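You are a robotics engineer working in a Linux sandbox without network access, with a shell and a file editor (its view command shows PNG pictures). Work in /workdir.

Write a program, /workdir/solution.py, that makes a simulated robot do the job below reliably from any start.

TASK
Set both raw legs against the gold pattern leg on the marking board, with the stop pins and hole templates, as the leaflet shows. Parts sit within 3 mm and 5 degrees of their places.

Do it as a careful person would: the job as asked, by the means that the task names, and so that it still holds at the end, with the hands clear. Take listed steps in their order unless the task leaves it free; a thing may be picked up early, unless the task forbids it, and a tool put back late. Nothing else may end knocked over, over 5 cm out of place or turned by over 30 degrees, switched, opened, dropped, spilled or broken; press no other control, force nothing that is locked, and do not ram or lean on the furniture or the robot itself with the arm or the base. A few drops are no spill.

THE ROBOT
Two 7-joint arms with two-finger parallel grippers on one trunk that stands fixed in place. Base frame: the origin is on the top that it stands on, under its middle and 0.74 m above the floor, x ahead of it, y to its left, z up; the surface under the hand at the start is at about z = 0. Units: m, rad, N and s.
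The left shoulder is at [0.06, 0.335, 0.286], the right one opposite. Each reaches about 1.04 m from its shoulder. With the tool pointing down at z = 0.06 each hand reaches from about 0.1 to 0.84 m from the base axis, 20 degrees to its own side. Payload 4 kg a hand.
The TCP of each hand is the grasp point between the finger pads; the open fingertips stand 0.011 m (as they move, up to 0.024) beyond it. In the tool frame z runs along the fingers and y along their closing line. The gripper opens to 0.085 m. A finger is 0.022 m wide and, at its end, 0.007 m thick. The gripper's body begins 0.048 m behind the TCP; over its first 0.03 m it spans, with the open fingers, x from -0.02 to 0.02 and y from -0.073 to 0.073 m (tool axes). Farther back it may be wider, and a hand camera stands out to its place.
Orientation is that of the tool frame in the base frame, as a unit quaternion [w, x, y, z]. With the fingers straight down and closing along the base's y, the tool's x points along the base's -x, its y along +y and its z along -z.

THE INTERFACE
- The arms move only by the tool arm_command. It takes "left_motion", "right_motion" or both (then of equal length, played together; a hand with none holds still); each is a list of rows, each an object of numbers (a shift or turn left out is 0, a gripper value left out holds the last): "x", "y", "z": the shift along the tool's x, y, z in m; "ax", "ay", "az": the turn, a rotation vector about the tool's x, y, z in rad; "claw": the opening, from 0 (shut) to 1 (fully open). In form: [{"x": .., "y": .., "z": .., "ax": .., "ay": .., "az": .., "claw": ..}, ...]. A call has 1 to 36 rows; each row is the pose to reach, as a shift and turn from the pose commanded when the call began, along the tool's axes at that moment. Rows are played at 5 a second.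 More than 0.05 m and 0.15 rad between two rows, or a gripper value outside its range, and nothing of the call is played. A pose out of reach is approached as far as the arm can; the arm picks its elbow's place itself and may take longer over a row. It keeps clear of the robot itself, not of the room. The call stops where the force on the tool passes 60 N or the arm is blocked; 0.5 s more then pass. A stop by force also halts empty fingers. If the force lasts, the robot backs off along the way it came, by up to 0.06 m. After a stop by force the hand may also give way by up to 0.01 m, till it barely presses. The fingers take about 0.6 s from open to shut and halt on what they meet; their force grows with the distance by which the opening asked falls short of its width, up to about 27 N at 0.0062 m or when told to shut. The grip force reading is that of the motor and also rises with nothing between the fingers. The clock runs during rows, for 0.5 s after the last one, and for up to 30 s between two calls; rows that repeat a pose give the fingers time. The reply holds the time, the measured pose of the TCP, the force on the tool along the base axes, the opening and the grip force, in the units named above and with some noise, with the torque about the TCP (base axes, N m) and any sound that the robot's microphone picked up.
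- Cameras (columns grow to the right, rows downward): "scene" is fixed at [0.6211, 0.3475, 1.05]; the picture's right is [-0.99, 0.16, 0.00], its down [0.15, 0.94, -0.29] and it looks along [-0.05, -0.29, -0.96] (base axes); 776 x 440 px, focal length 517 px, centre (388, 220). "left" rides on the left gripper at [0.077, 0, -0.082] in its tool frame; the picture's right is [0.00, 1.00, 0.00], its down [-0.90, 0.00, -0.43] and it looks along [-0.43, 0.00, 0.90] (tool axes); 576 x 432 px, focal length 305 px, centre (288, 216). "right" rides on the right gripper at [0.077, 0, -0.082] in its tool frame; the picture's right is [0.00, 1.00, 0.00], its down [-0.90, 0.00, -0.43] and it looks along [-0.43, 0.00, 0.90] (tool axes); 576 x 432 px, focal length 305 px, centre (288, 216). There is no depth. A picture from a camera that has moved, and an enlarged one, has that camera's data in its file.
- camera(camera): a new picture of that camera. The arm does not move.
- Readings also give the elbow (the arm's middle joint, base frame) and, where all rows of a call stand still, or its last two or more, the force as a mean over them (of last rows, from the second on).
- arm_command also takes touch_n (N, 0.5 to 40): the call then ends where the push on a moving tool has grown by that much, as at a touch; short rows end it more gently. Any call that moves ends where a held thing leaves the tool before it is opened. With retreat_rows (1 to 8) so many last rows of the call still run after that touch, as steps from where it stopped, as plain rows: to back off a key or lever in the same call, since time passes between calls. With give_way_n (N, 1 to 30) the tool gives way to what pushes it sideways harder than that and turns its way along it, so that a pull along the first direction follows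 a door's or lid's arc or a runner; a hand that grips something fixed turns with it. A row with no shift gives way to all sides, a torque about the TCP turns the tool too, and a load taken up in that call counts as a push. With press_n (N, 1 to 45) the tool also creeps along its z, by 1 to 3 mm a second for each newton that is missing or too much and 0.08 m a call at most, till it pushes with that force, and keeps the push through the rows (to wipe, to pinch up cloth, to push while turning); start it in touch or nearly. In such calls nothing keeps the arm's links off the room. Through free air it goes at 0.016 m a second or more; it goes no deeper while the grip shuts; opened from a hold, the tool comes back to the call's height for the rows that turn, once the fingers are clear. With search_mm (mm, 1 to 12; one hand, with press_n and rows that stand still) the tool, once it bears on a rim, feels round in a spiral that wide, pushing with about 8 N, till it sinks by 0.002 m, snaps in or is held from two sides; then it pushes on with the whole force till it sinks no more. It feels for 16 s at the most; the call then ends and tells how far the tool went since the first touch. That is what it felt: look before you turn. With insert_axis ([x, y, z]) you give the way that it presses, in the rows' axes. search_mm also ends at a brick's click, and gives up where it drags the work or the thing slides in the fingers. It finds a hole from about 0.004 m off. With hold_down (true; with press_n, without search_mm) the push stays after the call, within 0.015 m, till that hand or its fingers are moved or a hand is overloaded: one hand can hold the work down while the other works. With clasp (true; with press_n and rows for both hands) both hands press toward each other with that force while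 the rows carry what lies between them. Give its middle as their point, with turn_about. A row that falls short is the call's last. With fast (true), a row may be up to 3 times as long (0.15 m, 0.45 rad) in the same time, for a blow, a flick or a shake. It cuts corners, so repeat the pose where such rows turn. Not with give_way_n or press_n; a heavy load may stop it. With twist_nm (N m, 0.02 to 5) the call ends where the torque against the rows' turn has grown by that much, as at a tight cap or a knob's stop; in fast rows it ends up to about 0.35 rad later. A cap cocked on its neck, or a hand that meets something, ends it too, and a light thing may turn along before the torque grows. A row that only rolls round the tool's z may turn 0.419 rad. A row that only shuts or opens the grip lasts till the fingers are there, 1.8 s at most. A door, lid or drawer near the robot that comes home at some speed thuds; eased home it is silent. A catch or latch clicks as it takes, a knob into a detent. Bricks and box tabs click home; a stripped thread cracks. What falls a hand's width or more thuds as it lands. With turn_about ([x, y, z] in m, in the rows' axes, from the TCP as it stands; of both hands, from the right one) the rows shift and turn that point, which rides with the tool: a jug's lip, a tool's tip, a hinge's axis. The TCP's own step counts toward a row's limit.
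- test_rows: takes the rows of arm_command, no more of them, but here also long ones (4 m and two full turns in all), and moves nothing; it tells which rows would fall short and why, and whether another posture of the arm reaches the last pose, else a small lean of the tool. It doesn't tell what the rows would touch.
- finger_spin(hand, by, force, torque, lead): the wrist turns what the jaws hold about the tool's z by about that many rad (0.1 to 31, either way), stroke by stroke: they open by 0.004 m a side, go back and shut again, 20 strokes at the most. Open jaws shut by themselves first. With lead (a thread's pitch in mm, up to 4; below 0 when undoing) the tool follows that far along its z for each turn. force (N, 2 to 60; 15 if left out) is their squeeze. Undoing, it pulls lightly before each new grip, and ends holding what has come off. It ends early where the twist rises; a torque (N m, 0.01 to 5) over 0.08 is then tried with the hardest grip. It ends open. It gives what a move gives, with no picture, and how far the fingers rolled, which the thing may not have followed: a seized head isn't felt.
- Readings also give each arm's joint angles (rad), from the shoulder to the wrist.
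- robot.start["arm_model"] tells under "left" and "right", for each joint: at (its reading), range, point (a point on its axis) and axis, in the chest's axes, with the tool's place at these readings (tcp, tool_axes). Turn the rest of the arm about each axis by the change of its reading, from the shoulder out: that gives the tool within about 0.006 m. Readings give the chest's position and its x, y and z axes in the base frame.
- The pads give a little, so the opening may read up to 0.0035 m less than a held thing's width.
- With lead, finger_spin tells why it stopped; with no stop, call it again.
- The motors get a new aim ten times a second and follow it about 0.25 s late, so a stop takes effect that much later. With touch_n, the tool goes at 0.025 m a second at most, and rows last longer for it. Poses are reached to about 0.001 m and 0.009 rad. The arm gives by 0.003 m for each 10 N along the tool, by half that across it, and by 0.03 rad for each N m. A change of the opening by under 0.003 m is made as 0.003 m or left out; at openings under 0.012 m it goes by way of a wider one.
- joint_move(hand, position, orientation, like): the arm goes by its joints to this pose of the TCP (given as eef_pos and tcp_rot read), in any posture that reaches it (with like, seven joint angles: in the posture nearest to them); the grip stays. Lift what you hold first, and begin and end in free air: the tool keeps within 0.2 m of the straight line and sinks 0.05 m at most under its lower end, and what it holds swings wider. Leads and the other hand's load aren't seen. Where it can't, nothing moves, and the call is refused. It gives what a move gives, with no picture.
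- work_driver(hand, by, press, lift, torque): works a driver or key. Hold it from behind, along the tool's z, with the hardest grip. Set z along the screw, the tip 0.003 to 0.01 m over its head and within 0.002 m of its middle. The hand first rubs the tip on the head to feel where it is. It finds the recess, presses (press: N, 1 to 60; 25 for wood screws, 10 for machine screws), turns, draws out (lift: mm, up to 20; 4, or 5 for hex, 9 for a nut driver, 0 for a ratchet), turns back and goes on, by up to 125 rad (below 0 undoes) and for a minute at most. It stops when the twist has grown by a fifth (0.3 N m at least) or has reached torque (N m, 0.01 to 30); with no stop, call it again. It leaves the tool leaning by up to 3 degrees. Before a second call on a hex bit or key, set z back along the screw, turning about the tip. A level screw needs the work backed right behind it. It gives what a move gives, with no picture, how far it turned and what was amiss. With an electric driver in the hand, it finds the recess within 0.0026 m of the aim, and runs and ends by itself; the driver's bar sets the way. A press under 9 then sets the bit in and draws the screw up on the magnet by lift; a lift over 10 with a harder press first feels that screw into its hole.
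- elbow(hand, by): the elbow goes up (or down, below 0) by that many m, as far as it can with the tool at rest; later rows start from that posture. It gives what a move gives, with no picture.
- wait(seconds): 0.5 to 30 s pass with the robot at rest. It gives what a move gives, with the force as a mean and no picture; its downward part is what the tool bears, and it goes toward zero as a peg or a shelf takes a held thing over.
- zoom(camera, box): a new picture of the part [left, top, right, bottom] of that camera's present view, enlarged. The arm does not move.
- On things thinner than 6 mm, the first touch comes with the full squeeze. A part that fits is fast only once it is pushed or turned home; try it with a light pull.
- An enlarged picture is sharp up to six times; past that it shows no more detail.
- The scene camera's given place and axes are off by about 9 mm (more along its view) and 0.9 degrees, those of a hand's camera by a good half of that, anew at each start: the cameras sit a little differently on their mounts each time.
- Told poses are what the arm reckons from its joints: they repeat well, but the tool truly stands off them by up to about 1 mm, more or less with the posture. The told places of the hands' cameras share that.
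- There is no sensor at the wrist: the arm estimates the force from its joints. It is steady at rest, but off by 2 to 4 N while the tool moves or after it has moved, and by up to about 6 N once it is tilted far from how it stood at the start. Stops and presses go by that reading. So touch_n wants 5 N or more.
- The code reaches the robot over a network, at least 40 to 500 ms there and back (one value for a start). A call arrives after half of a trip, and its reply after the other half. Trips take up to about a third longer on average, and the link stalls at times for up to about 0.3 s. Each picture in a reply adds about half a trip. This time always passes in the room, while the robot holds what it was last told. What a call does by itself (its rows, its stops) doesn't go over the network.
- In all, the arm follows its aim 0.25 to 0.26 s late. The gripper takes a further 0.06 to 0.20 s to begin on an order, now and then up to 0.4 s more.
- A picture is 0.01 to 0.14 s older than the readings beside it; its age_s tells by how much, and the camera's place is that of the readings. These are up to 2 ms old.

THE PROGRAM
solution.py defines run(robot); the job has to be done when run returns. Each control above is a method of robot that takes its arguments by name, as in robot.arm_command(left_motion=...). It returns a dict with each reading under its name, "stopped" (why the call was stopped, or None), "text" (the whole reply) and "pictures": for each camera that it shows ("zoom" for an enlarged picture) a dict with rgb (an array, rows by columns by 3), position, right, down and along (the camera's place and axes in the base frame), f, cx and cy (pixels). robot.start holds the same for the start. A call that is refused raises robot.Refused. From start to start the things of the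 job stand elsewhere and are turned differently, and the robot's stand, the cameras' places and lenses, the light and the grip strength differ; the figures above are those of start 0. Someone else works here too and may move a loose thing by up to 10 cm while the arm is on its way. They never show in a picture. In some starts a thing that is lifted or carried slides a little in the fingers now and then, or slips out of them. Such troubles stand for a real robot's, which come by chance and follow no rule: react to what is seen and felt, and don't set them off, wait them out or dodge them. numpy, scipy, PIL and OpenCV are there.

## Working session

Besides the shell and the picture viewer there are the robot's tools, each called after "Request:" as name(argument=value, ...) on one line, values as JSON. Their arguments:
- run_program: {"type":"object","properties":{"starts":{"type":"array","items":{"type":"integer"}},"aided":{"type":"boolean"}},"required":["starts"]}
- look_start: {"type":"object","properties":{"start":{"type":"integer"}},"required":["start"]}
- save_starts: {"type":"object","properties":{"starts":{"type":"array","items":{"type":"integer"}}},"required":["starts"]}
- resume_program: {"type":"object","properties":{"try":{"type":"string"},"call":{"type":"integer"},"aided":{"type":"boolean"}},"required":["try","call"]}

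Start 0 reads:
time: 0.0
left_eef_pos: [0.4356, 0.1482, 0.2688]
left_tcp_rot: [0.0, 0.0, 1.0, 0.0]
left_force: [0.0, 0.0, 0.0]
left_moment: [0.0, 0.0, 0.0]
left_finger_gap: 0.0853
left_grasp_force: 0.0
left_joint angles: [-0.061, 0.38, -0.714, 1.614, 0.26, 1.243, 2.44]
left_elbow: [0.2121, 0.346, 0.678]
right_eef_pos: [0.4277, -0.1696, 0.2495]
right_tcp_rot: [0.0, 0.001, 1.0, 0.0]
right_force: [0.0, 0.0, 0.0]
right_moment: [0.0, 0.0, 0.0]
right_finger_gap: 0.0853
right_grasp_force: 0.0
right_joint angles: [-0.122, 0.365, -0.723, 1.705, 0.26, 1.169, 2.47]
right_elbow: [0.204, -0.355, 0.68]
chest position: [0.0, -0.0001, 0.2857]
chest axes: [[1.0, -0.0004, 0.0], [0.0004, 1.0, 0.0], [0.0, 0.0, 1.0]]
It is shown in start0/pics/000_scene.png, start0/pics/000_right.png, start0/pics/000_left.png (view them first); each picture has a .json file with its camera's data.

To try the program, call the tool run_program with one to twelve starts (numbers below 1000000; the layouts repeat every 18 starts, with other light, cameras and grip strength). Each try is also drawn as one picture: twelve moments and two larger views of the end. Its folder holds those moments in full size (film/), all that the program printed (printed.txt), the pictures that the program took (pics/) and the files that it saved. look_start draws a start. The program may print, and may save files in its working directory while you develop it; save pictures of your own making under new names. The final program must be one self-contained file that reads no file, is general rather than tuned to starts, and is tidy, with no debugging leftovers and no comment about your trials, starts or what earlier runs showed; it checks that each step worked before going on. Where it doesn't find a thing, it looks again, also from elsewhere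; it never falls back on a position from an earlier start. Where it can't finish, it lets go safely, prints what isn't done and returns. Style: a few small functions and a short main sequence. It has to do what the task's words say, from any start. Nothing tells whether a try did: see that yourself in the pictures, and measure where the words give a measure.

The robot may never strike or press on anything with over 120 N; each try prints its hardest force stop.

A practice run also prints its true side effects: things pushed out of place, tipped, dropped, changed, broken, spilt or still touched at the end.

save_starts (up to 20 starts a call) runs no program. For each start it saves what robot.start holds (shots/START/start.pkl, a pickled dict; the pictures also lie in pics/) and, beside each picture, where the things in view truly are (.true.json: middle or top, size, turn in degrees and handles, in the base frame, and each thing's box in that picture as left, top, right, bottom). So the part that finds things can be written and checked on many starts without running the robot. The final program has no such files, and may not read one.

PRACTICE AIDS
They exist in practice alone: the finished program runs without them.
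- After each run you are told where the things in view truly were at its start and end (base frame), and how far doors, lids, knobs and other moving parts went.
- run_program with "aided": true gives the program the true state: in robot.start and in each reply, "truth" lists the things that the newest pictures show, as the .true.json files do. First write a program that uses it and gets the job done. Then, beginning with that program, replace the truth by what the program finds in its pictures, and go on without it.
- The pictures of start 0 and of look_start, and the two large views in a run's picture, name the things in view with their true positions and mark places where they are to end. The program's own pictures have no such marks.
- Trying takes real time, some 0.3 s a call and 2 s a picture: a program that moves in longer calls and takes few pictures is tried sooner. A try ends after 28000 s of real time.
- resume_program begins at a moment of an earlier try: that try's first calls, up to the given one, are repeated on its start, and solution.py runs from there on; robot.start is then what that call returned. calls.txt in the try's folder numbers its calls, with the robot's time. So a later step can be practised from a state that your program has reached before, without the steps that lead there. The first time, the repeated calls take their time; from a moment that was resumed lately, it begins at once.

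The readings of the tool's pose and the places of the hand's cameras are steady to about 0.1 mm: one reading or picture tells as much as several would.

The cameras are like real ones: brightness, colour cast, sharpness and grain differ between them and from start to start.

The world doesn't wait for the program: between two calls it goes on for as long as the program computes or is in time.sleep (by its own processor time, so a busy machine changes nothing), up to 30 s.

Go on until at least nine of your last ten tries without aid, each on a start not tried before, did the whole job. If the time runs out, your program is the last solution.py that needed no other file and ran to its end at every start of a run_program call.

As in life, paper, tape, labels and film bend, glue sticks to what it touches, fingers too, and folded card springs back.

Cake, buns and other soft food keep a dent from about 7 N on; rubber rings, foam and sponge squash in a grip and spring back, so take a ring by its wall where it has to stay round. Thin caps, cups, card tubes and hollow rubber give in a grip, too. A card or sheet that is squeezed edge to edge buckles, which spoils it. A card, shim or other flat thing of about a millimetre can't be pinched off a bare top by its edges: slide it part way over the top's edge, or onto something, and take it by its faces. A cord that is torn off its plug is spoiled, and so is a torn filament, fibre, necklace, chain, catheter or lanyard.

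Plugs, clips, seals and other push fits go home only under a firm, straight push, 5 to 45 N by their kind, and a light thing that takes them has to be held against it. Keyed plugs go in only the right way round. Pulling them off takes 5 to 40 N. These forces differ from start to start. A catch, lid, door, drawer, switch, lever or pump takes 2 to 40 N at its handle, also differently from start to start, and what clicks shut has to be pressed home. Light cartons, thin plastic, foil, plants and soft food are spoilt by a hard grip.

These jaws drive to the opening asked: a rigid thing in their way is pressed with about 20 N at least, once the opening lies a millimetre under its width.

```bash
cd /workdir; ls -laR . | head -50; cat start0/pics/*.json
```

```text
.:
total 16
drwxr-xr-x  4 agent agent 4096 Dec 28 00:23 .
drwxr-xr-x 22 root  root  4096 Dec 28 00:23 ..
drwxr-xr-x  2 agent agent 4096 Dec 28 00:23 pics
drwxr-xr-x  3 agent agent 4096 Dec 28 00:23 start0

./pics:
total 8
drwxr-xr-x 2 agent agent 4096 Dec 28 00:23 .
drwxr-xr-x 4 agent agent 4096 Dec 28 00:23 ..

./start0:
total 12
drwxr-xr-x 3 agent agent 4096 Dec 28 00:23 .
drwxr-xr-x 4 agent agent 4096 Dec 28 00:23 ..
drwxr-xr-x 2 agent agent 4096 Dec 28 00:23 pics

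./start0/pics:
total 1156
drwxr-xr-x 2 agent agent   4096 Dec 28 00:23 .
drwxr-xr-x 3 agent agent   4096 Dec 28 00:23 ..
-rw-r--r-- 1 agent agent    194 Jan  1  1970 000_left.json
-rw-r--r-- 1 agent agent 336110 Jan  1  1970 000_left.png
-rw-r--r-- 1 agent agent    193 Jan  1  1970 000_right.json
-rw-r--r-- 1 agent agent 347589 Jan  1  1970 000_right.png
-rw-r--r-- 1 agent agent    195 Jan  1  1970 000_scene.json
-rw-r--r-- 1 agent agent 474041 Jan  1  1970 000_scene.png
{"position": [0.358, 0.1476, 0.35], "right": [0.0011, 1.0, -0.0003], "down": [0.9022, -0.0009, 0.4311], "along": [0.4311, -0.0008, -0.9022], "f": 304.7, "cx": 288.0, "cy": 216.0, "age_s": 0.106}{"position": [0.3519, -0.1695, 0.3313], "right": [0.002, 1.0, -0.0], "down": [0.9024, -0.0018, 0.4309], "along": [0.4309, -0.001, -0.9024], "f": 304.7, "cx": 288.0, "cy": 216.0, "age_s": 0.077}{"position": [0.6211, 0.3475, 1.05], "right": [-0.987, 0.1608, 0.0], "down": [0.1537, 0.9433, -0.2944], "along": [-0.0473, -0.2905, -0.9557], "f": 517.0, "cx": 388.0, "cy": 220.0, "age_s": 0.082}
```

View /workdir/start0/pics/000_scene.png

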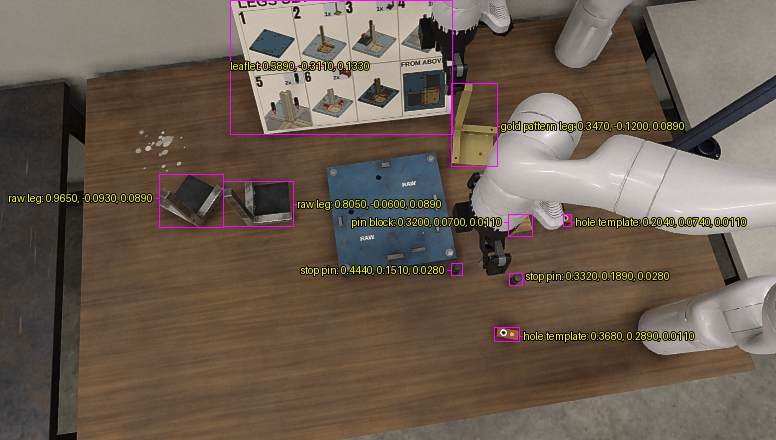

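View /workdir/start0/pics/000_left.png

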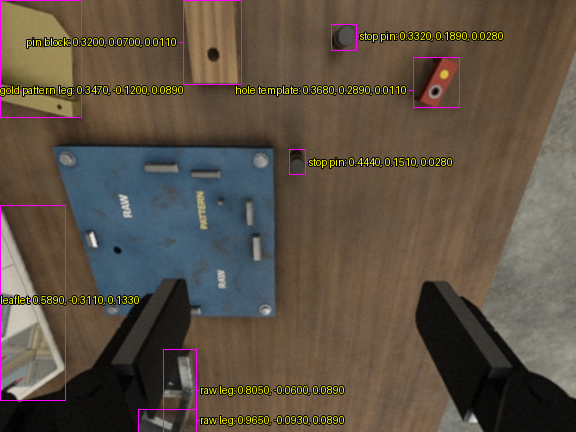

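View /workdir/start0/pics/000_right.png

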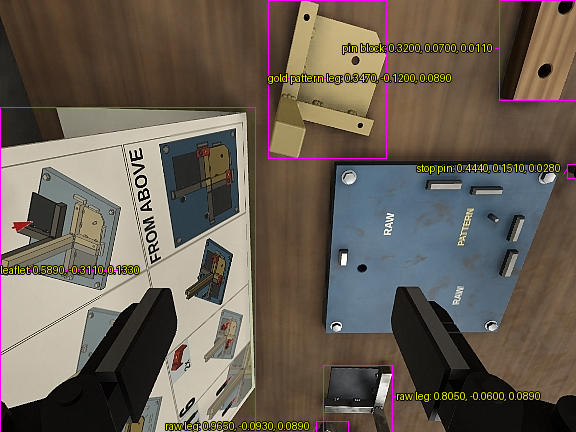

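Request:
save_starts(starts=[0,1,2,3,4,5,6,7,8,9,10,11,12,13,14,15,16,17])

```text
shots/0: start.pkl, pics/000_scene.true.json, pics/000_right.true.json, pics/000_left.true.json
shots/1: start.pkl, pics/000_scene.true.json, pics/000_right.true.json, pics/000_left.true.json
shots/2: start.pkl, pics/000_scene.true.json, pics/000_right.true.json, pics/000_left.true.json
shots/3: start.pkl, pics/000_scene.true.json, pics/000_right.true.json, pics/000_left.true.json
shots/4: start.pkl, pics/000_scene.true.json, pics/000_right.true.json, pics/000_left.true.json
shots/5: start.pkl, pics/000_scene.true.json, pics/000_right.true.json, pics/000_left.true.json
shots/6: start.pkl, pics/000_scene.true.json, pics/000_right.true.json, pics/000_left.true.json
shots/7: start.pkl, pics/000_scene.true.json, pics/000_right.true.json, pics/000_left.true.json
shots/8: start.pkl, pics/000_scene.true.json, pics/000_right.true.json, pics/000_left.true.json
shots/9: start.pkl, pics/000_scene.true.json, pics/000_right.true.json, pics/000_left.true.json
shots/10: start.pkl, pics/000_scene.true.json, pics/000_right.true.json, pics/000_left.true.json
shots/11: start.pkl, pics/000_scene.true.json, pics/000_right.true.json, pics/000_left.true.json
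shots/12: start.pkl, pics/000_scene.true.json, pics/000_right.true.json, pics/000_left.true.json
shots/13: start.pkl, pics/000_scene.true.json, pics/000_right.true.json, pics/000_left.true.json
shots/14: start.pkl, pics/000_scene.true.json, pics/000_right.true.json, pics/000_left.true.json
shots/15: start.pkl, pics/000_scene.true.json, pics/000_right.true.json, pics/000_left.true.json
shots/16: start.pkl, pics/000_scene.true.json, pics/000_right.true.json, pics/000_left.true.json
shots/17: start.pkl, pics/000_scene.true.json, pics/000_right.true.json, pics/000_left.true.json
```

Request:
look_start(start=1)

```text
time: 0.0
left_eef_pos: [0.4489, 0.0989, 0.2879]
left_tcp_rot: [0.0, 0.0, 1.0, 0.0]
left_force: [0.0, 0.0, 0.0]
left_moment: [0.0, 0.0, 0.0]
left_finger_gap: 0.0853
left_grasp_force: 0.0
left_joint angles: [0.178, 0.415, -0.534, 1.459, 0.213, 1.326, 2.416]
left_elbow: [0.225, 0.3069, 0.6722]
right_eef_pos: [0.482, -0.2516, 0.3194]
right_tcp_rot: [0.001, 0.001, 1.0, 0.0]
right_force: [0.0, 0.0, 0.0]
right_moment: [0.0, 0.0, 0.0]
right_finger_gap: 0.0853
right_grasp_force: 0.2
right_joint angles: [-0.572, 0.6, -1.325, 1.449, 0.581, 1.532, 2.414]
right_elbow: [0.2499, -0.465, 0.6369]
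chest position: [-0.0, -0.0001, 0.2859]
chest axes: [[1.0, -0.0002, 0.0], [0.0002, 1.0, 0.0], [0.0, 0.0, 1.0]]
pictures: runs/002_start1/pics/000_scene.png, runs/002_start1/pics/000_right.png, runs/002_start1/pics/000_left.png
```

```bash
cd /workdir; ls shots/0 shots/0/pics; cat shots/0/pics/000_scene.true.json; echo; python3 -c "
import pickle
d=pickle.load(open('shots/0/start.pkl','rb'))
for k,v in d.items():
    if k=='pictures':
        for c,p in v.items(): print(c,{a:(b if a!='rgb' else b.shape) for a,b in p.items()})
    else: print(k,repr(v))
"; nproc; free -g; python3 -V; python3 -c "import cv2,scipy,numpy;print(cv2.__version__,scipy.__version__,numpy.__version__)"; pip list 2>/dev/null
```

```text
shots/0:
pics
start.pkl

shots/0/pics:
000_left.json
000_left.png
000_left.true.json
000_right.json
000_right.png
000_right.true.json
000_scene.json
000_scene.png
000_scene.true.json
{"time_s": 0.0, "things": [{"name": "gold pattern leg", "centre": [0.347, -0.12, 0.089], "size": [0.096, 0.096, 0.178], "yaw": 76.0, "tilt": 0, "foot_top_z": [0.0, 0.178], "box": [451, 83, 497, 166]}, {"name": "raw leg", "centre": [0.805, -0.06, 0.089], "size": [0.096, 0.096, 0.178], "yaw": 178.0, "tilt": 0, "foot_top_z": [0.0, 0.178], "box": [223, 181, 293, 226]}, {"name": "stop pin", "centre": [0.444, 0.151, 0.028], "size": [0.016, 0.016, 0.056], "yaw": -88.0, "tilt": 0, "foot_top_z": [0.0, 0.056], "box": [451, 263, 462, 275]}, {"name": "hole template", "centre": [0.368, 0.289, 0.011], "size": [0.018, 0.042, 0.022], "yaw": 71.0, "tilt": 0, "foot_top_z": [0.0, 0.022], "box": [494, 327, 519, 341]}, {"name": "raw leg", "centre": [0.965, -0.093, 0.089], "size": [0.096, 0.096, 0.178], "yaw": -127.0, "tilt": 0, "foot_top_z": [0.0, 0.178], "box": [159, 174, 223, 227]}, {"name": "stop pin",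 "centre": [0.332, 0.189, 0.028], "size": [0.016, 0.016, 0.056], "yaw": 48.0, "tilt": 0, "foot_top_z": [0.0, 0.056], "box": [509, 273, 522, 285]}, {"name": "hole template", "centre": [0.204, 0.074, 0.011], "size": [0.018, 0.042, 0.022], "yaw": -106.0, "tilt": 0, "foot_top_z": [0.0, 0.022], "box": [563, 214, 571, 226]}, {"name": "leaflet", "centre": [0.589, -0.311, 0.133], "size": [0.42, 0.193, 0.265], "yaw": 178.0, "tilt": 0, "foot_top_z": [0.0, 0.265], "box": [230, 0, 452, 134]}, {"name": "pin block", "centre": [0.32, 0.07, 0.011], "size": [0.1, 0.044, 0.022], "yaw": 180.0, "tilt": 0, "foot_top_z": [0.0, 0.022], "box": [508, 214, 532, 236]}]}
stopped None
text 'time: 0.0\nleft_eef_pos: [0.4356, 0.1482, 0.2688]\nleft_tcp_rot: [0.0, 0.0, 1.0, 0.0]\nleft_force: [0.0, 0.0, 0.0]\nleft_moment: [0.0, 0.0, 0.0]\nleft_finger_gap: 0.0853\nleft_grasp_force: 0.0\nleft_joint angles: [-0.061, 0.38, -0.714, 1.614, 0.26, 1.243, 2.44]\nleft_elbow: [0.2121, 0.346, 0.678]\nright_eef_pos: [0.4277, -0.1696, 0.2495]\nright_tcp_rot: [0.0, 0.001, 1.0, 0.0]\nright_force: [0.0, 0.0, 0.0]\nright_moment: [0.0, 0.0, 0.0]\nright_finger_gap: 0.0853\nright_grasp_force: 0.0\nright_joint angles: [-0.122, 0.365, -0.723, 1.705, 0.26, 1.169, 2.47]\nright_elbow: [0.204, -0.355, 0.68]\nchest position: [0.0, -0.0001, 0.2857]\nchest axes: [[1.0, -0.0004, 0.0], [0.0004, 1.0, 0.0], [0.0, 0.0, 1.0]]'
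time 0.0
left_eef_pos [0.4356, 0.1482, 0.2688]
left_tcp_rot [0.0, 0.0, 1.0, 0.0]
left_force [0.0, 0.0, 0.0]
left_moment [0.0, 0.0, 0.0]
left_finger_gap 0.0853
left_grasp_force 0.0
left_joint angles [-0.061, 0.38, -0.714, 1.614, 0.26, 1.243, 2.44]
left_elbow [0.2121, 0.346, 0.678]
right_eef_pos [0.4277, -0.1696, 0.2495]
right_tcp_rot [0.0, 0.001, 1.0, 0.0]
right_force [0.0, 0.0, 0.0]
right_moment [0.0, 0.0, 0.0]
right_finger_gap 0.0853
right_grasp_force 0.0
right_joint angles [-0.122, 0.365, -0.723, 1.705, 0.26, 1.169, 2.47]
right_elbow [0.204, -0.355, 0.68]
chest position [0.0, -0.0001, 0.2857]
chest axes [[1.0, -0.0004, 0.0], [0.0004, 1.0, 0.0], [0.0, 0.0, 1.0]]
scene {'position': array([0.6211, 0.3475, 1.05  ]), 'right': array([-0.987 ,  0.1608,  0.    ]), 'down': array([ 0.1537,  0.9433, -0.2944]), 'along': array([-0.0473, -0.2905, -0.9557]), 'f': 517.0, 'cx': 388.0, 'cy': 220.0, 'age_s': 0.082, 'rgb': (440, 776, 3)}
right {'position': array([ 0.3519, -0.1695,  0.3313]), 'right': array([ 0.002,  1.   , -0.   ]), 'down': array([ 0.9024, -0.0018,  0.4309]), 'along': array([ 0.4309, -0.001 , -0.9024]), 'f': 304.7, 'cx': 288.0, 'cy': 216.0, 'age_s': 0.077, 'rgb': (432, 576, 3)}
left {'position': array([0.358 , 0.1476, 0.35  ]), 'right': array([ 1.1e-03,  1.0e+00, -3.0e-04]), 'down': array([ 9.022e-01, -9.000e-04,  4.311e-01]), 'along': array([ 4.311e-01, -8.000e-04, -9.022e-01]), 'f': 304.7, 'cx': 288.0, 'cy': 216.0, 'age_s': 0.106, 'rgb': (432, 576, 3)}
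arm_model {'left': {'at': [-0.06056, 0.38101, -0.71419, 1.61478, 0.26005, 1.24302, 2.43962], 'range': [[-3.05433, 3.05433], [-2.19911, 2.19911], [-3.05433, 3.05433], [0.03491, 2.53073], [-3.05433, 3.05433], [-2.04204, 2.04204], [-3.05433, 3.05433]], 'point': [[0.06, 0.33, -0.1283], [0.0597, 0.3354, 0.0], [0.1374, 0.3465, 0.1953], [0.2119, 0.3461, 0.3922], [0.3589, 0.2136, 0.3267], [0.4354, 0.1487, 0.2927], [0.4353, 0.1485, 0.1252]], 'axis': [[0.0, 0.0, -1.0], [-0.0605, 0.9982, 0.0], [0.3711, 0.0225, 0.9283], [0.5612, 0.791, -0.2435], [0.7228, -0.6118, -0.3215], [0.646, 0.7633, -0.0001], [0.0003, -0.0004, -1.0]], 'slides': [False, False, False, False, False, False, False], 'tcp': [0.4354, 0.1484, -0.0168], 'tool_axes': [[-1.0, 0.0003, -0.0003], [0.0003, 1.0, -0.0004], [0.0003, -0.0004, -1.0]]}, 'right': {'at': [-0.122, 0.36547, -0.72326, 1.70519, 0.26023, 1.16955, 2.46964], 'range': [[-3.05433, 3.05433], [-2.19911, 2.19911], [-3.05433, 3.05433], [0.03491, 2.53073], [-3.05433, 3.05433], [-2.04204, 2.04204], [-3.05433, 3.05433]], 'point': [[0.06, -0.33, -0.1283], [0.0593, -0.3353, 0.0], [0.1332, -0.3508, 0.1965], [0.2045, -0.3547, 0.3945], [0.3514, -0.2302, 0.3146], [0.4277, -0.1694, 0.2733], [0.4276, -0.1693, 0.1058]], 'axis': [[0.0, 0.0, 1.0], [0.1217, 0.9926, 0.0], [-0.3547, 0.0435, -0.934], [-0.5224, 0.8193, 0.2365], [-0.721, -0.5724, 0.3906], [-0.6219, 0.7831, -0.0003], [-0.0002, 0.0002, 1.0]], 'slides': [False, False, False, False, False, False, False], 'tcp': [0.4276, -0.1694, -0.0362], 'tool_axes': [[-1.0, 0.0007, -0.0002], [0.0007, 1.0, -0.0002], [0.0002, -0.0002, -1.0]]}}
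2
               total        used        free      shared  buff/cache   available
Mem:               3           0           3           0           0           3
Swap:              0           0           0
Python 3.13.15
4.12.0 1.16.1 2.3.5
```

View /workdir/runs/002_start1/pics/000_scene.png

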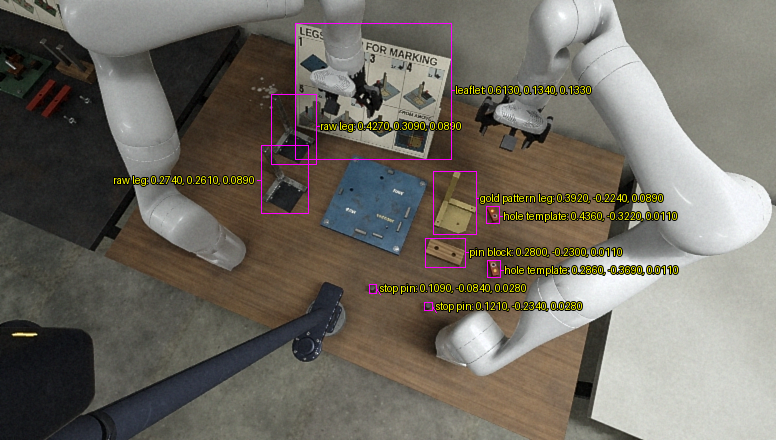

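```bash
cd /workdir; mkdir -p v; cat > sheet.py <<'E'
import pickle,numpy as np,cv2,json
for g in range(3):
    ims=[]
    for s in range(g*6,g*6+6):
        d=pickle.load(open(f'shots/{s}/start.pkl','rb'))
        im=d['pictures']['scene']['rgb'][:,:,::-1].copy()
        cv2.putText(im,str(s),(10,30),0,1,(0,255,255),2)
        ims.append(im)
    cv2.imwrite(f'v/sheet{g}.png',np.vstack([np.hstack(ims[i:i+2]) for i in (0,2,4)]))
for s in range(18):
    d=pickle.load(open(f'shots/{s}/start.pkl','rb'))
    p=d['pictures']['scene']
    print(s,p['position'],p['along'],p['f'],p['rgb'].shape,d['pictures']['left']['f'],d['left_eef_pos'],d['right_eef_pos'])
    seen=set()
    for c in ('scene','left','right'):
        for t in json.load(open(f'shots/{s}/pics/000_{c}.true.json'))['things']:
            k=(t['name'],tuple(t['centre']))
            if k in seen: continue
            seen.add(k)
            print('    ',c,t['name'],t['centre'],t['size'],t['yaw'],t['tilt'],{a:b for a,b in t.items() if a not in('name','centre','size','yaw','tilt','box','foot_top_z')})
E
python3 sheet.py
```

```text
0 [0.6211 0.3475 1.05  ] [-0.0473 -0.2905 -0.9557] 517.0 (440, 776, 3) 304.7 [0.4356, 0.1482, 0.2688] [0.4277, -0.1696, 0.2495]
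     scene gold pattern leg [0.347, -0.12, 0.089] [0.096, 0.096, 0.178] 76.0 0 {}
     scene raw leg [0.805, -0.06, 0.089] [0.096, 0.096, 0.178] 178.0 0 {}
     scene stop pin [0.444, 0.151, 0.028] [0.016, 0.016, 0.056] -88.0 0 {}
     scene hole template [0.368, 0.289, 0.011] [0.018, 0.042, 0.022] 71.0 0 {}
     scene raw leg [0.965, -0.093, 0.089] [0.096, 0.096, 0.178] -127.0 0 {}
     scene stop pin [0.332, 0.189, 0.028] [0.016, 0.016, 0.056] 48.0 0 {}
     scene hole template [0.204, 0.074, 0.011] [0.018, 0.042, 0.022] -106.0 0 {}
     scene leaflet [0.589, -0.311, 0.133] [0.42, 0.193, 0.265] 178.0 0 {}
     scene pin block [0.32, 0.07, 0.011] [0.1, 0.044, 0.022] 180.0 0 {}
1 [-0.0315 -0.1717  1.0347] [ 0.3084  0.1241 -0.9431] 381.8 (440, 776, 3) 304.7 [0.4489, 0.0989, 0.2879] [0.482, -0.2516, 0.3194]
     scene gold pattern leg [0.392, -0.224, 0.089] [0.096, 0.096, 0.178] 179.0 0 {}
     scene raw leg [0.274, 0.261, 0.089] [0.096, 0.096, 0.178] 173.0 0 {}
     scene stop pin [0.109, -0.084, 0.028] [0.016, 0.016, 0.056] -47.0 0 {}
     scene hole template [0.286, -0.369, 0.011] [0.018, 0.042, 0.022] 123.0 0 {}
     scene raw leg [0.427, 0.309, 0.089] [0.096, 0.096, 0.178] 174.0 0 {}
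     scene stop pin [0.121, -0.234, 0.028] [0.016, 0.016, 0.056] 68.0 0 {}
     scene hole template [0.436, -0.322, 0.011] [0.018, 0.042, 0.022] -48.0 0 {}
     scene leaflet [0.613, 0.134, 0.133] [0.42, 0.193, 0.265] -84.0 0 {}
     scene pin block [0.28, -0.23, 0.011] [0.1, 0.044, 0.022] -90.0 0 {}
2 [ 0.0278 -0.2987  1.1834] [ 0.1387  0.1102 -0.9842] 466.4 (440, 776, 3) 304.7 [0.3721, -0.0551, 0.3399] [0.0645, -0.8006, 0.2488]
     scene gold pattern leg [0.425, -0.398, 0.089] [0.096, 0.096, 0.178] -138.0 0 {}
     scene raw leg [0.415, -0.005, 0.089] [0.096, 0.096, 0.178] -145.0 0 {}
     scene stop pin [0.18, -0.426, 0.028] [0.016, 0.016, 0.056] -127.0 0 {}
     scene raw leg [0.265, 0.247, 0.089] [0.096, 0.096, 0.178] 74.0 0 {}
     scene stop pin [0.369, -0.53, 0.028] [0.016, 0.016, 0.056] 33.0 0 {}
     scene hole template [0.416, -0.517, 0.011] [0.018, 0.042, 0.022] 36.0 0 {}
     scene leaflet [0.609, -0.179, 0.133] [0.42, 0.193, 0.265] -89.0 0 {}
3 [-0.0103  0.0693  1.1448] [ 0.2962 -0.1304 -0.9462] 604.4 (440, 776, 3) 304.7 [0.5406, -0.0505, 0.3266] [0.4577, -0.5984, 0.2915]
     scene gold pattern leg [0.411, -0.384, 0.089] [0.096, 0.096, 0.178] -86.0 0 {}
     scene raw leg [0.199, 0.149, 0.089] [0.096, 0.096, 0.178] 107.0 0 {}
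     scene stop pin [0.194, -0.216, 0.028] [0.016, 0.016, 0.056] -51.0 0 {}
     scene hole template [0.177, -0.359, 0.011] [0.018, 0.042, 0.022] 99.0 0 {}
     scene stop pin [0.258, -0.432, 0.028] [0.016, 0.016, 0.056] -59.0 0 {}
     scene hole template [0.273, -0.494, 0.011] [0.018, 0.042, 0.022] 52.0 0 {}
     scene leaflet [0.61, -0.088, 0.133] [0.42, 0.193, 0.265] -103.0 0 {}
     scene pin block [0.28, -0.33, 0.011] [0.1, 0.044, 0.022] -90.0 0 {}
4 [-0.0313  0.0482  1.3652] [ 0.3282 -0.1253 -0.9363] 604.4 (440, 776, 3) 304.7 [0.3757, -0.0158, 0.3486] [0.4112, -0.5547, 0.2769]
     scene gold pattern leg [0.438, -0.398, 0.089] [0.096, 0.096, 0.178] -65.0 0 {}
     scene raw leg [0.351, 0.07, 0.089] [0.096, 0.096, 0.178] -108.0 0 {}
     scene stop pin [0.347, -0.342, 0.028] [0.016, 0.016, 0.056] 120.0 0 {}
     scene hole template [0.138, -0.455, 0.011] [0.018, 0.042, 0.022] -76.0 0 {}
     scene raw leg [0.493, 0.194, 0.089] [0.096, 0.096, 0.178] -88.0 0 {}
     scene stop pin [0.219, -0.359, 0.028] [0.016, 0.016, 0.056] 149.0 0 {}
     scene hole template [0.47, -0.534, 0.011] [0.018, 0.042, 0.022] -41.0 0 {}
     scene pin block [0.28, -0.38, 0.011] [0.1, 0.044, 0.022] -90.0 0 {}
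     scene leaflet [0.652, -0.138, 0.133] [0.42, 0.193, 0.265] -94.0 0 {}
5 [0.2028 0.19   1.0356] [ 0.2943 -0.1353 -0.9461] 337.5 (440, 776, 3) 304.7 [0.4227, 0.1811, 0.2673] [0.4736, -0.2666, 0.2545]
     scene gold pattern leg [0.278, -0.124, 0.089] [0.096, 0.096, 0.178] -22.0 0 {}
     scene raw leg [0.76, 0.017, 0.089] [0.096, 0.096, 0.178] -83.0 0 {}
     scene stop pin [0.468, 0.156, 0.028] [0.016, 0.016, 0.056] -106.0 0 {}
     scene hole template [0.118, -0.045, 0.011] [0.018, 0.042, 0.022] -76.0 0 {}
     scene raw leg [0.887, -0.171, 0.089] [0.096, 0.096, 0.178] -132.0 0 {}
     scene stop pin [0.331, 0.189, 0.028] [0.016, 0.016, 0.056] 89.0 0 {}
     scene hole template [0.146, 0.072, 0.011] [0.018, 0.042, 0.022] 147.0 0 {}
     scene leaflet [0.563, -0.319, 0.133] [0.42, 0.193, 0.265] -176.0 0 {}
     scene pin block [0.27, 0.02, 0.011] [0.1, 0.044, 0.022] -180.0 0 {}
6 [-0.127   0.3043  0.8345] [ 0.4279 -0.5517 -0.7159] 494.9 (440, 776, 3) 304.7 [0.3742, -0.0404, 0.2592] [0.431, -0.6162, 0.3139]
     scene gold pattern leg [0.432, -0.35, 0.089] [0.096, 0.096, 0.178] -18.0 0 {}
     scene raw leg [0.177, 0.06, 0.089] [0.096, 0.096, 0.178] 14.0 0 {}
     scene stop pin [0.245, -0.439, 0.028] [0.016, 0.016, 0.056] 159.0 0 {}
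     scene hole template [0.191, -0.445, 0.011] [0.018, 0.042, 0.022] 170.0 0 {}
     scene raw leg [0.391, 0.143, 0.089] [0.096, 0.096, 0.178] 38.0 0 {}
     scene stop pin [0.324, -0.441, 0.036] [0.016, 0.016, 0.056] -97.0 0 {}
     scene hole template [0.374, -0.56, 0.011] [0.018, 0.042, 0.022] 110.0 0 {}
     scene leaflet [0.608, -0.146, 0.133] [0.42, 0.193, 0.265] -90.0 0 {}
     scene pin block [0.327, -0.416, 0.011] [0.1, 0.044, 0.022] -97.0 0 {}
7 [ 0.0607 -0.0088  1.1217] [ 0.2311 -0.0346 -0.9723] 604.4 (440, 776, 3) 304.7 [0.5399, 0.0612, 0.2843] [0.4833, -0.5439, 0.2975]
     scene gold pattern leg [0.434, -0.224, 0.089] [0.096, 0.096, 0.178] 14.0 0 {}
     scene raw leg [0.397, 0.175, 0.089] [0.096, 0.096, 0.178] -163.0 0 {}
     scene stop pin [0.25, -0.189, 0.028] [0.016, 0.016, 0.056] 111.0 0 {}
     scene hole template [0.139, -0.434, 0.011] [0.018, 0.042, 0.022] 23.0 0 {}
     scene raw leg [0.4, 0.337, 0.089] [0.096, 0.096, 0.178] 89.0 0 {}
     scene stop pin [0.154, -0.279, 0.028] [0.016, 0.016, 0.056] -127.0 0 {}
     scene hole template [0.304, -0.445, 0.011] [0.018, 0.042, 0.022] -24.0 0 {}
     scene leaflet [0.61, -0.033, 0.133] [0.42, 0.193, 0.265] -90.0 0 {}
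8 [ 0.0876 -0.0728  1.1177] [ 0.2362  0.0506 -0.9704] 604.4 (440, 776, 3) 304.7 [0.539, 0.0686, 0.3057] [0.5479, -0.4754, 0.2631]
     scene gold pattern leg [0.5, -0.335, 0.089] [0.096, 0.096, 0.178] -104.0 0 {}
     scene raw leg [0.35, 0.182, 0.089] [0.096, 0.096, 0.178] -41.0 0 {}
     scene stop pin [0.345, -0.201, 0.028] [0.016, 0.016, 0.056] 133.0 0 {}
     scene hole template [0.307, -0.408, 0.011] [0.018, 0.042, 0.022] 52.0 0 {}
     scene raw leg [0.458, 0.403, 0.089] [0.096, 0.096, 0.178] -23.0 0 {}
     scene stop pin [0.373, -0.245, 0.028] [0.016, 0.016, 0.056] 178.0 0 {}
     scene hole template [0.354, -0.299, 0.011] [0.018, 0.042, 0.022] 58.0 0 {}
     scene leaflet [0.635, -0.028, 0.133] [0.42, 0.193, 0.265] -94.0 0 {}
     scene pin block [0.28, -0.28, 0.011] [0.1, 0.044, 0.022] -90.0 0 {}
9 [-0.0474 -0.2414  1.0426] [ 0.3498  0.1714 -0.921 ] 401.0 (440, 776, 3) 304.7 [0.448, 0.1035, 0.2994] [0.3672, -0.2764, 0.349]
     scene gold pattern leg [0.445, -0.246, 0.089] [0.096, 0.096, 0.178] 171.0 0 {}
     scene raw leg [0.303, 0.221, 0.089] [0.096, 0.096, 0.178] -94.0 0 {}
     scene stop pin [0.166, -0.187, 0.028] [0.016, 0.016, 0.056] -57.0 0 {}
     scene hole template [0.286, -0.358, 0.011] [0.018, 0.042, 0.022] -62.0 0 {}
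     scene raw leg [0.498, 0.332, 0.089] [0.096, 0.096, 0.178] -64.0 0 {}
     scene stop pin [0.278, -0.314, 0.008] [0.016, 0.016, 0.056] -11.0 90 {}
     scene hole template [0.486, -0.363, 0.011] [0.018, 0.042, 0.022] 28.0 0 {}
     scene leaflet [0.652, 0.006, 0.133] [0.42, 0.193, 0.265] -86.0 0 {}
     scene pin block [0.308, -0.227, 0.011] [0.1, 0.044, 0.022] -98.0 0 {}
10 [ 0.1158 -0.112   1.0363] [ 0.1049  0.2335 -0.9667] 454.0 (440, 776, 3) 304.7 [0.5194, 0.2694, 0.3004] [0.4381, -0.1394, 0.3041]
     scene gold pattern leg [0.461, -0.115, 0.089] [0.096, 0.096, 0.178] -141.0 0 {}
     scene raw leg [0.447, 0.359, 0.089] [0.096, 0.096, 0.178] 76.0 0 {}
     scene stop pin [0.231, -0.095, 0.028] [0.016, 0.016, 0.056] -113.0 0 {}
     scene hole template [0.397, -0.242, 0.011] [0.018, 0.042, 0.022] -83.0 0 {}
     scene raw leg [0.188, 0.417, 0.089] [0.096, 0.096, 0.178] 130.0 0 {}
     scene stop pin [0.091, -0.171, 0.028] [0.016, 0.016, 0.056] -142.0 0 {}
     scene hole template [0.326, -0.301, 0.011] [0.018, 0.042, 0.022] 179.0 0 {}
     scene leaflet [0.648, 0.151, 0.133] [0.42, 0.193, 0.265] -89.0 0 {}
     scene pin block [0.28, -0.13, 0.011] [0.1, 0.044, 0.022] -90.0 0 {}
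11 [-0.8832 -1.4738  1.5129] [ 0.5253  0.5722 -0.6299] 604.4 (440, 776, 3) 304.7 [0.4526, -0.0786, 0.3455] [0.4239, -0.6161, 0.2903]
     scene gold pattern leg [0.414, -0.449, 0.089] [0.096, 0.096, 0.178] 141.0 0 {}
     scene raw leg [0.295, -0.035, 0.089] [0.096, 0.096, 0.178] -95.0 0 {}
     scene stop pin [0.291, -0.437, 0.028] [0.016, 0.016, 0.056] 93.0 0 {}
     scene hole template [0.053, -0.487, 0.011] [0.018, 0.042, 0.022] 114.0 0 {}
     scene raw leg [0.303, 0.248, 0.089] [0.096, 0.096, 0.178] 94.0 0 {}
     scene stop pin [0.144, -0.362, 0.028] [0.016, 0.016, 0.056] 101.0 0 {}
     scene hole template [0.434, -0.567, 0.011] [0.018, 0.042, 0.022] 81.0 0 {}
     scene leaflet [0.548, -0.131, 0.133] [0.42, 0.193, 0.265] -91.0 0 {}
     scene pin block [0.23, -0.48, 0.011] [0.1, 0.044, 0.022] -90.0 0 {}
12 [-0.0256 -0.0114  1.4253] [ 0.209  -0.0381 -0.9772] 604.4 (440, 776, 3) 304.7 [0.448, 0.1041, 0.2612] [0.4101, -0.2088, 0.337]
     scene gold pattern leg [0.418, -0.201, 0.089] [0.096, 0.096, 0.178] -141.0 0 {}
     scene raw leg [0.481, 0.199, 0.089] [0.096, 0.096, 0.178] -111.0 0 {}
     scene stop pin [0.188, -0.077, 0.028] [0.016, 0.016, 0.056] 83.0 0 {}
     scene hole template [0.131, -0.29, 0.011] [0.018, 0.042, 0.022] 10.0 0 {}
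     scene raw leg [0.306, 0.43, 0.089] [0.096, 0.096, 0.178] 14.0 0 {}
     scene stop pin [0.122, -0.169, 0.028] [0.016, 0.016, 0.056] -2.0 0 {}
     scene hole template [0.361, -0.357, 0.011] [0.018, 0.042, 0.022] 124.0 0 {}
     scene leaflet [0.659, 0.03, 0.133] [0.42, 0.193, 0.265] -90.0 0 {}
     scene pin block [0.28, -0.23, 0.011] [0.1, 0.044, 0.022] -90.0 0 {}
13 [-0.129   0.1663  0.8111] [ 0.5218 -0.3765 -0.7655] 475.6 (440, 776, 3) 304.7 [0.4516, -0.085, 0.2752] [0.4111, -0.5692, 0.2842]
     scene gold pattern leg [0.446, -0.395, 0.089] [0.096, 0.096, 0.178] -18.0 0 {}
     scene raw leg [0.455, 0.021, 0.089] [0.096, 0.096, 0.178] -70.0 0 {}
     scene stop pin [0.305, -0.35, 0.028] [0.016, 0.016, 0.056] 76.0 0 {}
     scene hole template [0.337, -0.535, 0.011] [0.018, 0.042, 0.022] -46.0 0 {}
     scene raw leg [0.273, 0.063, 0.089] [0.096, 0.096, 0.178] -176.0 0 {}
     scene stop pin [0.331, -0.406, 0.028] [0.016, 0.016, 0.056] -11.0 0 {}
     scene hole template [0.515, -0.491, 0.011] [0.018, 0.042, 0.022] 75.0 0 {}
     scene leaflet [0.643, -0.077, 0.133] [0.42, 0.193, 0.265] -89.0 0 {}
     scene pin block [0.28, -0.43, 0.011] [0.1, 0.044, 0.022] -90.0 0 {}
14 [-0.0324 -0.0222  1.0557] [ 0.4048 -0.1749 -0.8975] 604.4 (440, 776, 3) 304.7 [0.4526, -0.0813, 0.3073] [0.4116, -0.5145, 0.305]
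     scene gold pattern leg [0.453, -0.378, 0.089] [0.096, 0.096, 0.178] 125.0 0 {}
     scene raw leg [0.443, 0.087, 0.089] [0.096, 0.096, 0.178] -170.0 0 {}
     scene stop pin [0.277, -0.337, 0.028] [0.016, 0.016, 0.056] 119.0 0 {}
     scene hole template [0.355, -0.564, 0.011] [0.018, 0.042, 0.022] -70.0 0 {}
     scene raw leg [0.42, 0.258, 0.089] [0.096, 0.096, 0.178] -115.0 0 {}
     scene stop pin [0.172, -0.39, 0.036] [0.016, 0.016, 0.056] -104.0 0 {}
     scene hole template [0.243, -0.398, 0.011] [0.018, 0.042, 0.022] 5.0 0 {}
     scene leaflet [0.659, -0.127, 0.133] [0.42, 0.193, 0.265] -89.0 0 {}
     scene pin block [0.178, -0.366, 0.011] [0.1, 0.044, 0.022] -104.0 0 {}
15 [ 0.0283 -0.1293  1.1583] [ 0.1834 -0.0195 -0.9829] 576.0 (440, 776, 3) 304.7 [0.3729, -0.046, 0.3437] [0.4377, -0.612, 0.2772]
     scene gold pattern leg [0.397, -0.445, 0.089] [0.096, 0.096, 0.178] 100.0 0 {}
     scene raw leg [0.341, 0.022, 0.089] [0.096, 0.096, 0.178] 78.0 0 {}
     scene stop pin [0.192, -0.306, 0.008] [0.016, 0.016, 0.056] 175.0 90 {}
     scene hole template [0.466, -0.537, 0.011] [0.018, 0.042, 0.022] 124.0 0 {}
     scene raw leg [0.419, 0.194, 0.089] [0.096, 0.096, 0.178] 72.0 0 {}
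     scene stop pin [0.243, -0.436, 0.028] [0.016, 0.016, 0.056] -98.0 0 {}
     scene hole template [0.467, -0.641, 0.011] [0.018, 0.042, 0.022] -112.0 0 {}
     scene leaflet [0.596, -0.242, 0.133] [0.42, 0.193, 0.265] -90.0 0 {}
     scene pin block [0.163, -0.394, 0.011] [0.1, 0.044, 0.022] -92.0 0 {}
16 [-0.2912 -1.434   1.0819] [ 0.3372  0.7408 -0.581 ] 604.4 (440, 776, 3) 304.7 [0.3752, -0.0321, 0.2648] [0.3998, -0.429, 0.3161]
     scene gold pattern leg [0.446, -0.352, 0.089] [0.096, 0.096, 0.178] 157.0 0 {}
     scene raw leg [0.344, 0.11, 0.089] [0.096, 0.096, 0.178] -106.0 0 {}
     scene stop pin [0.342, -0.318, 0.028] [0.016, 0.016, 0.056] -93.0 0 {}
     scene hole template [0.416, -0.493, 0.011] [0.018, 0.042, 0.022] 44.0 0 {}
     scene raw leg [0.307, 0.303, 0.089] [0.096, 0.096, 0.178] 127.0 0 {}
     scene stop pin [0.222, -0.233, 0.008] [0.016, 0.016, 0.056] -77.0 90 {}
     scene hole template [0.315, -0.569, 0.011] [0.018, 0.042, 0.022] 153.0 0 {}
     scene leaflet [0.653, -0.087, 0.133] [0.42, 0.193, 0.265] -91.0 0 {}
     scene pin block [0.161, -0.242, 0.011] [0.1, 0.044, 0.022] -79.0 0 {}
17 [-0.0121 -0.8684  0.6558] [ 0.4031  0.6376 -0.6565] 477.0 (440, 776, 3) 304.7 [0.5378, -0.0772, 0.285] [0.4903, -0.5707, 0.2647]
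     scene gold pattern leg [0.464, -0.408, 0.089] [0.096, 0.096, 0.178] -52.0 0 {}
     scene raw leg [0.255, 0.007, 0.089] [0.096, 0.096, 0.178] -159.0 0 {}
     scene stop pin [0.367, -0.384, 0.028] [0.016, 0.016, 0.056] 104.0 0 {}
     scene hole template [0.172, -0.563, 0.011] [0.018, 0.042, 0.022] 176.0 0 {}
     scene raw leg [0.445, 0.21, 0.089] [0.096, 0.096, 0.178] -16.0 0 {}
     scene stop pin [0.307, -0.459, 0.008] [0.016, 0.016, 0.056] -123.0 90 {}
     scene hole template [0.48, -0.517, 0.011] [0.018, 0.042, 0.022] -27.0 0 {}
     scene leaflet [0.656, -0.086, 0.133] [0.42, 0.193, 0.265] -93.0 0 {}
     scene pin block [0.268, -0.408, 0.011] [0.1, 0.044, 0.022] -121.0 0 {}
```

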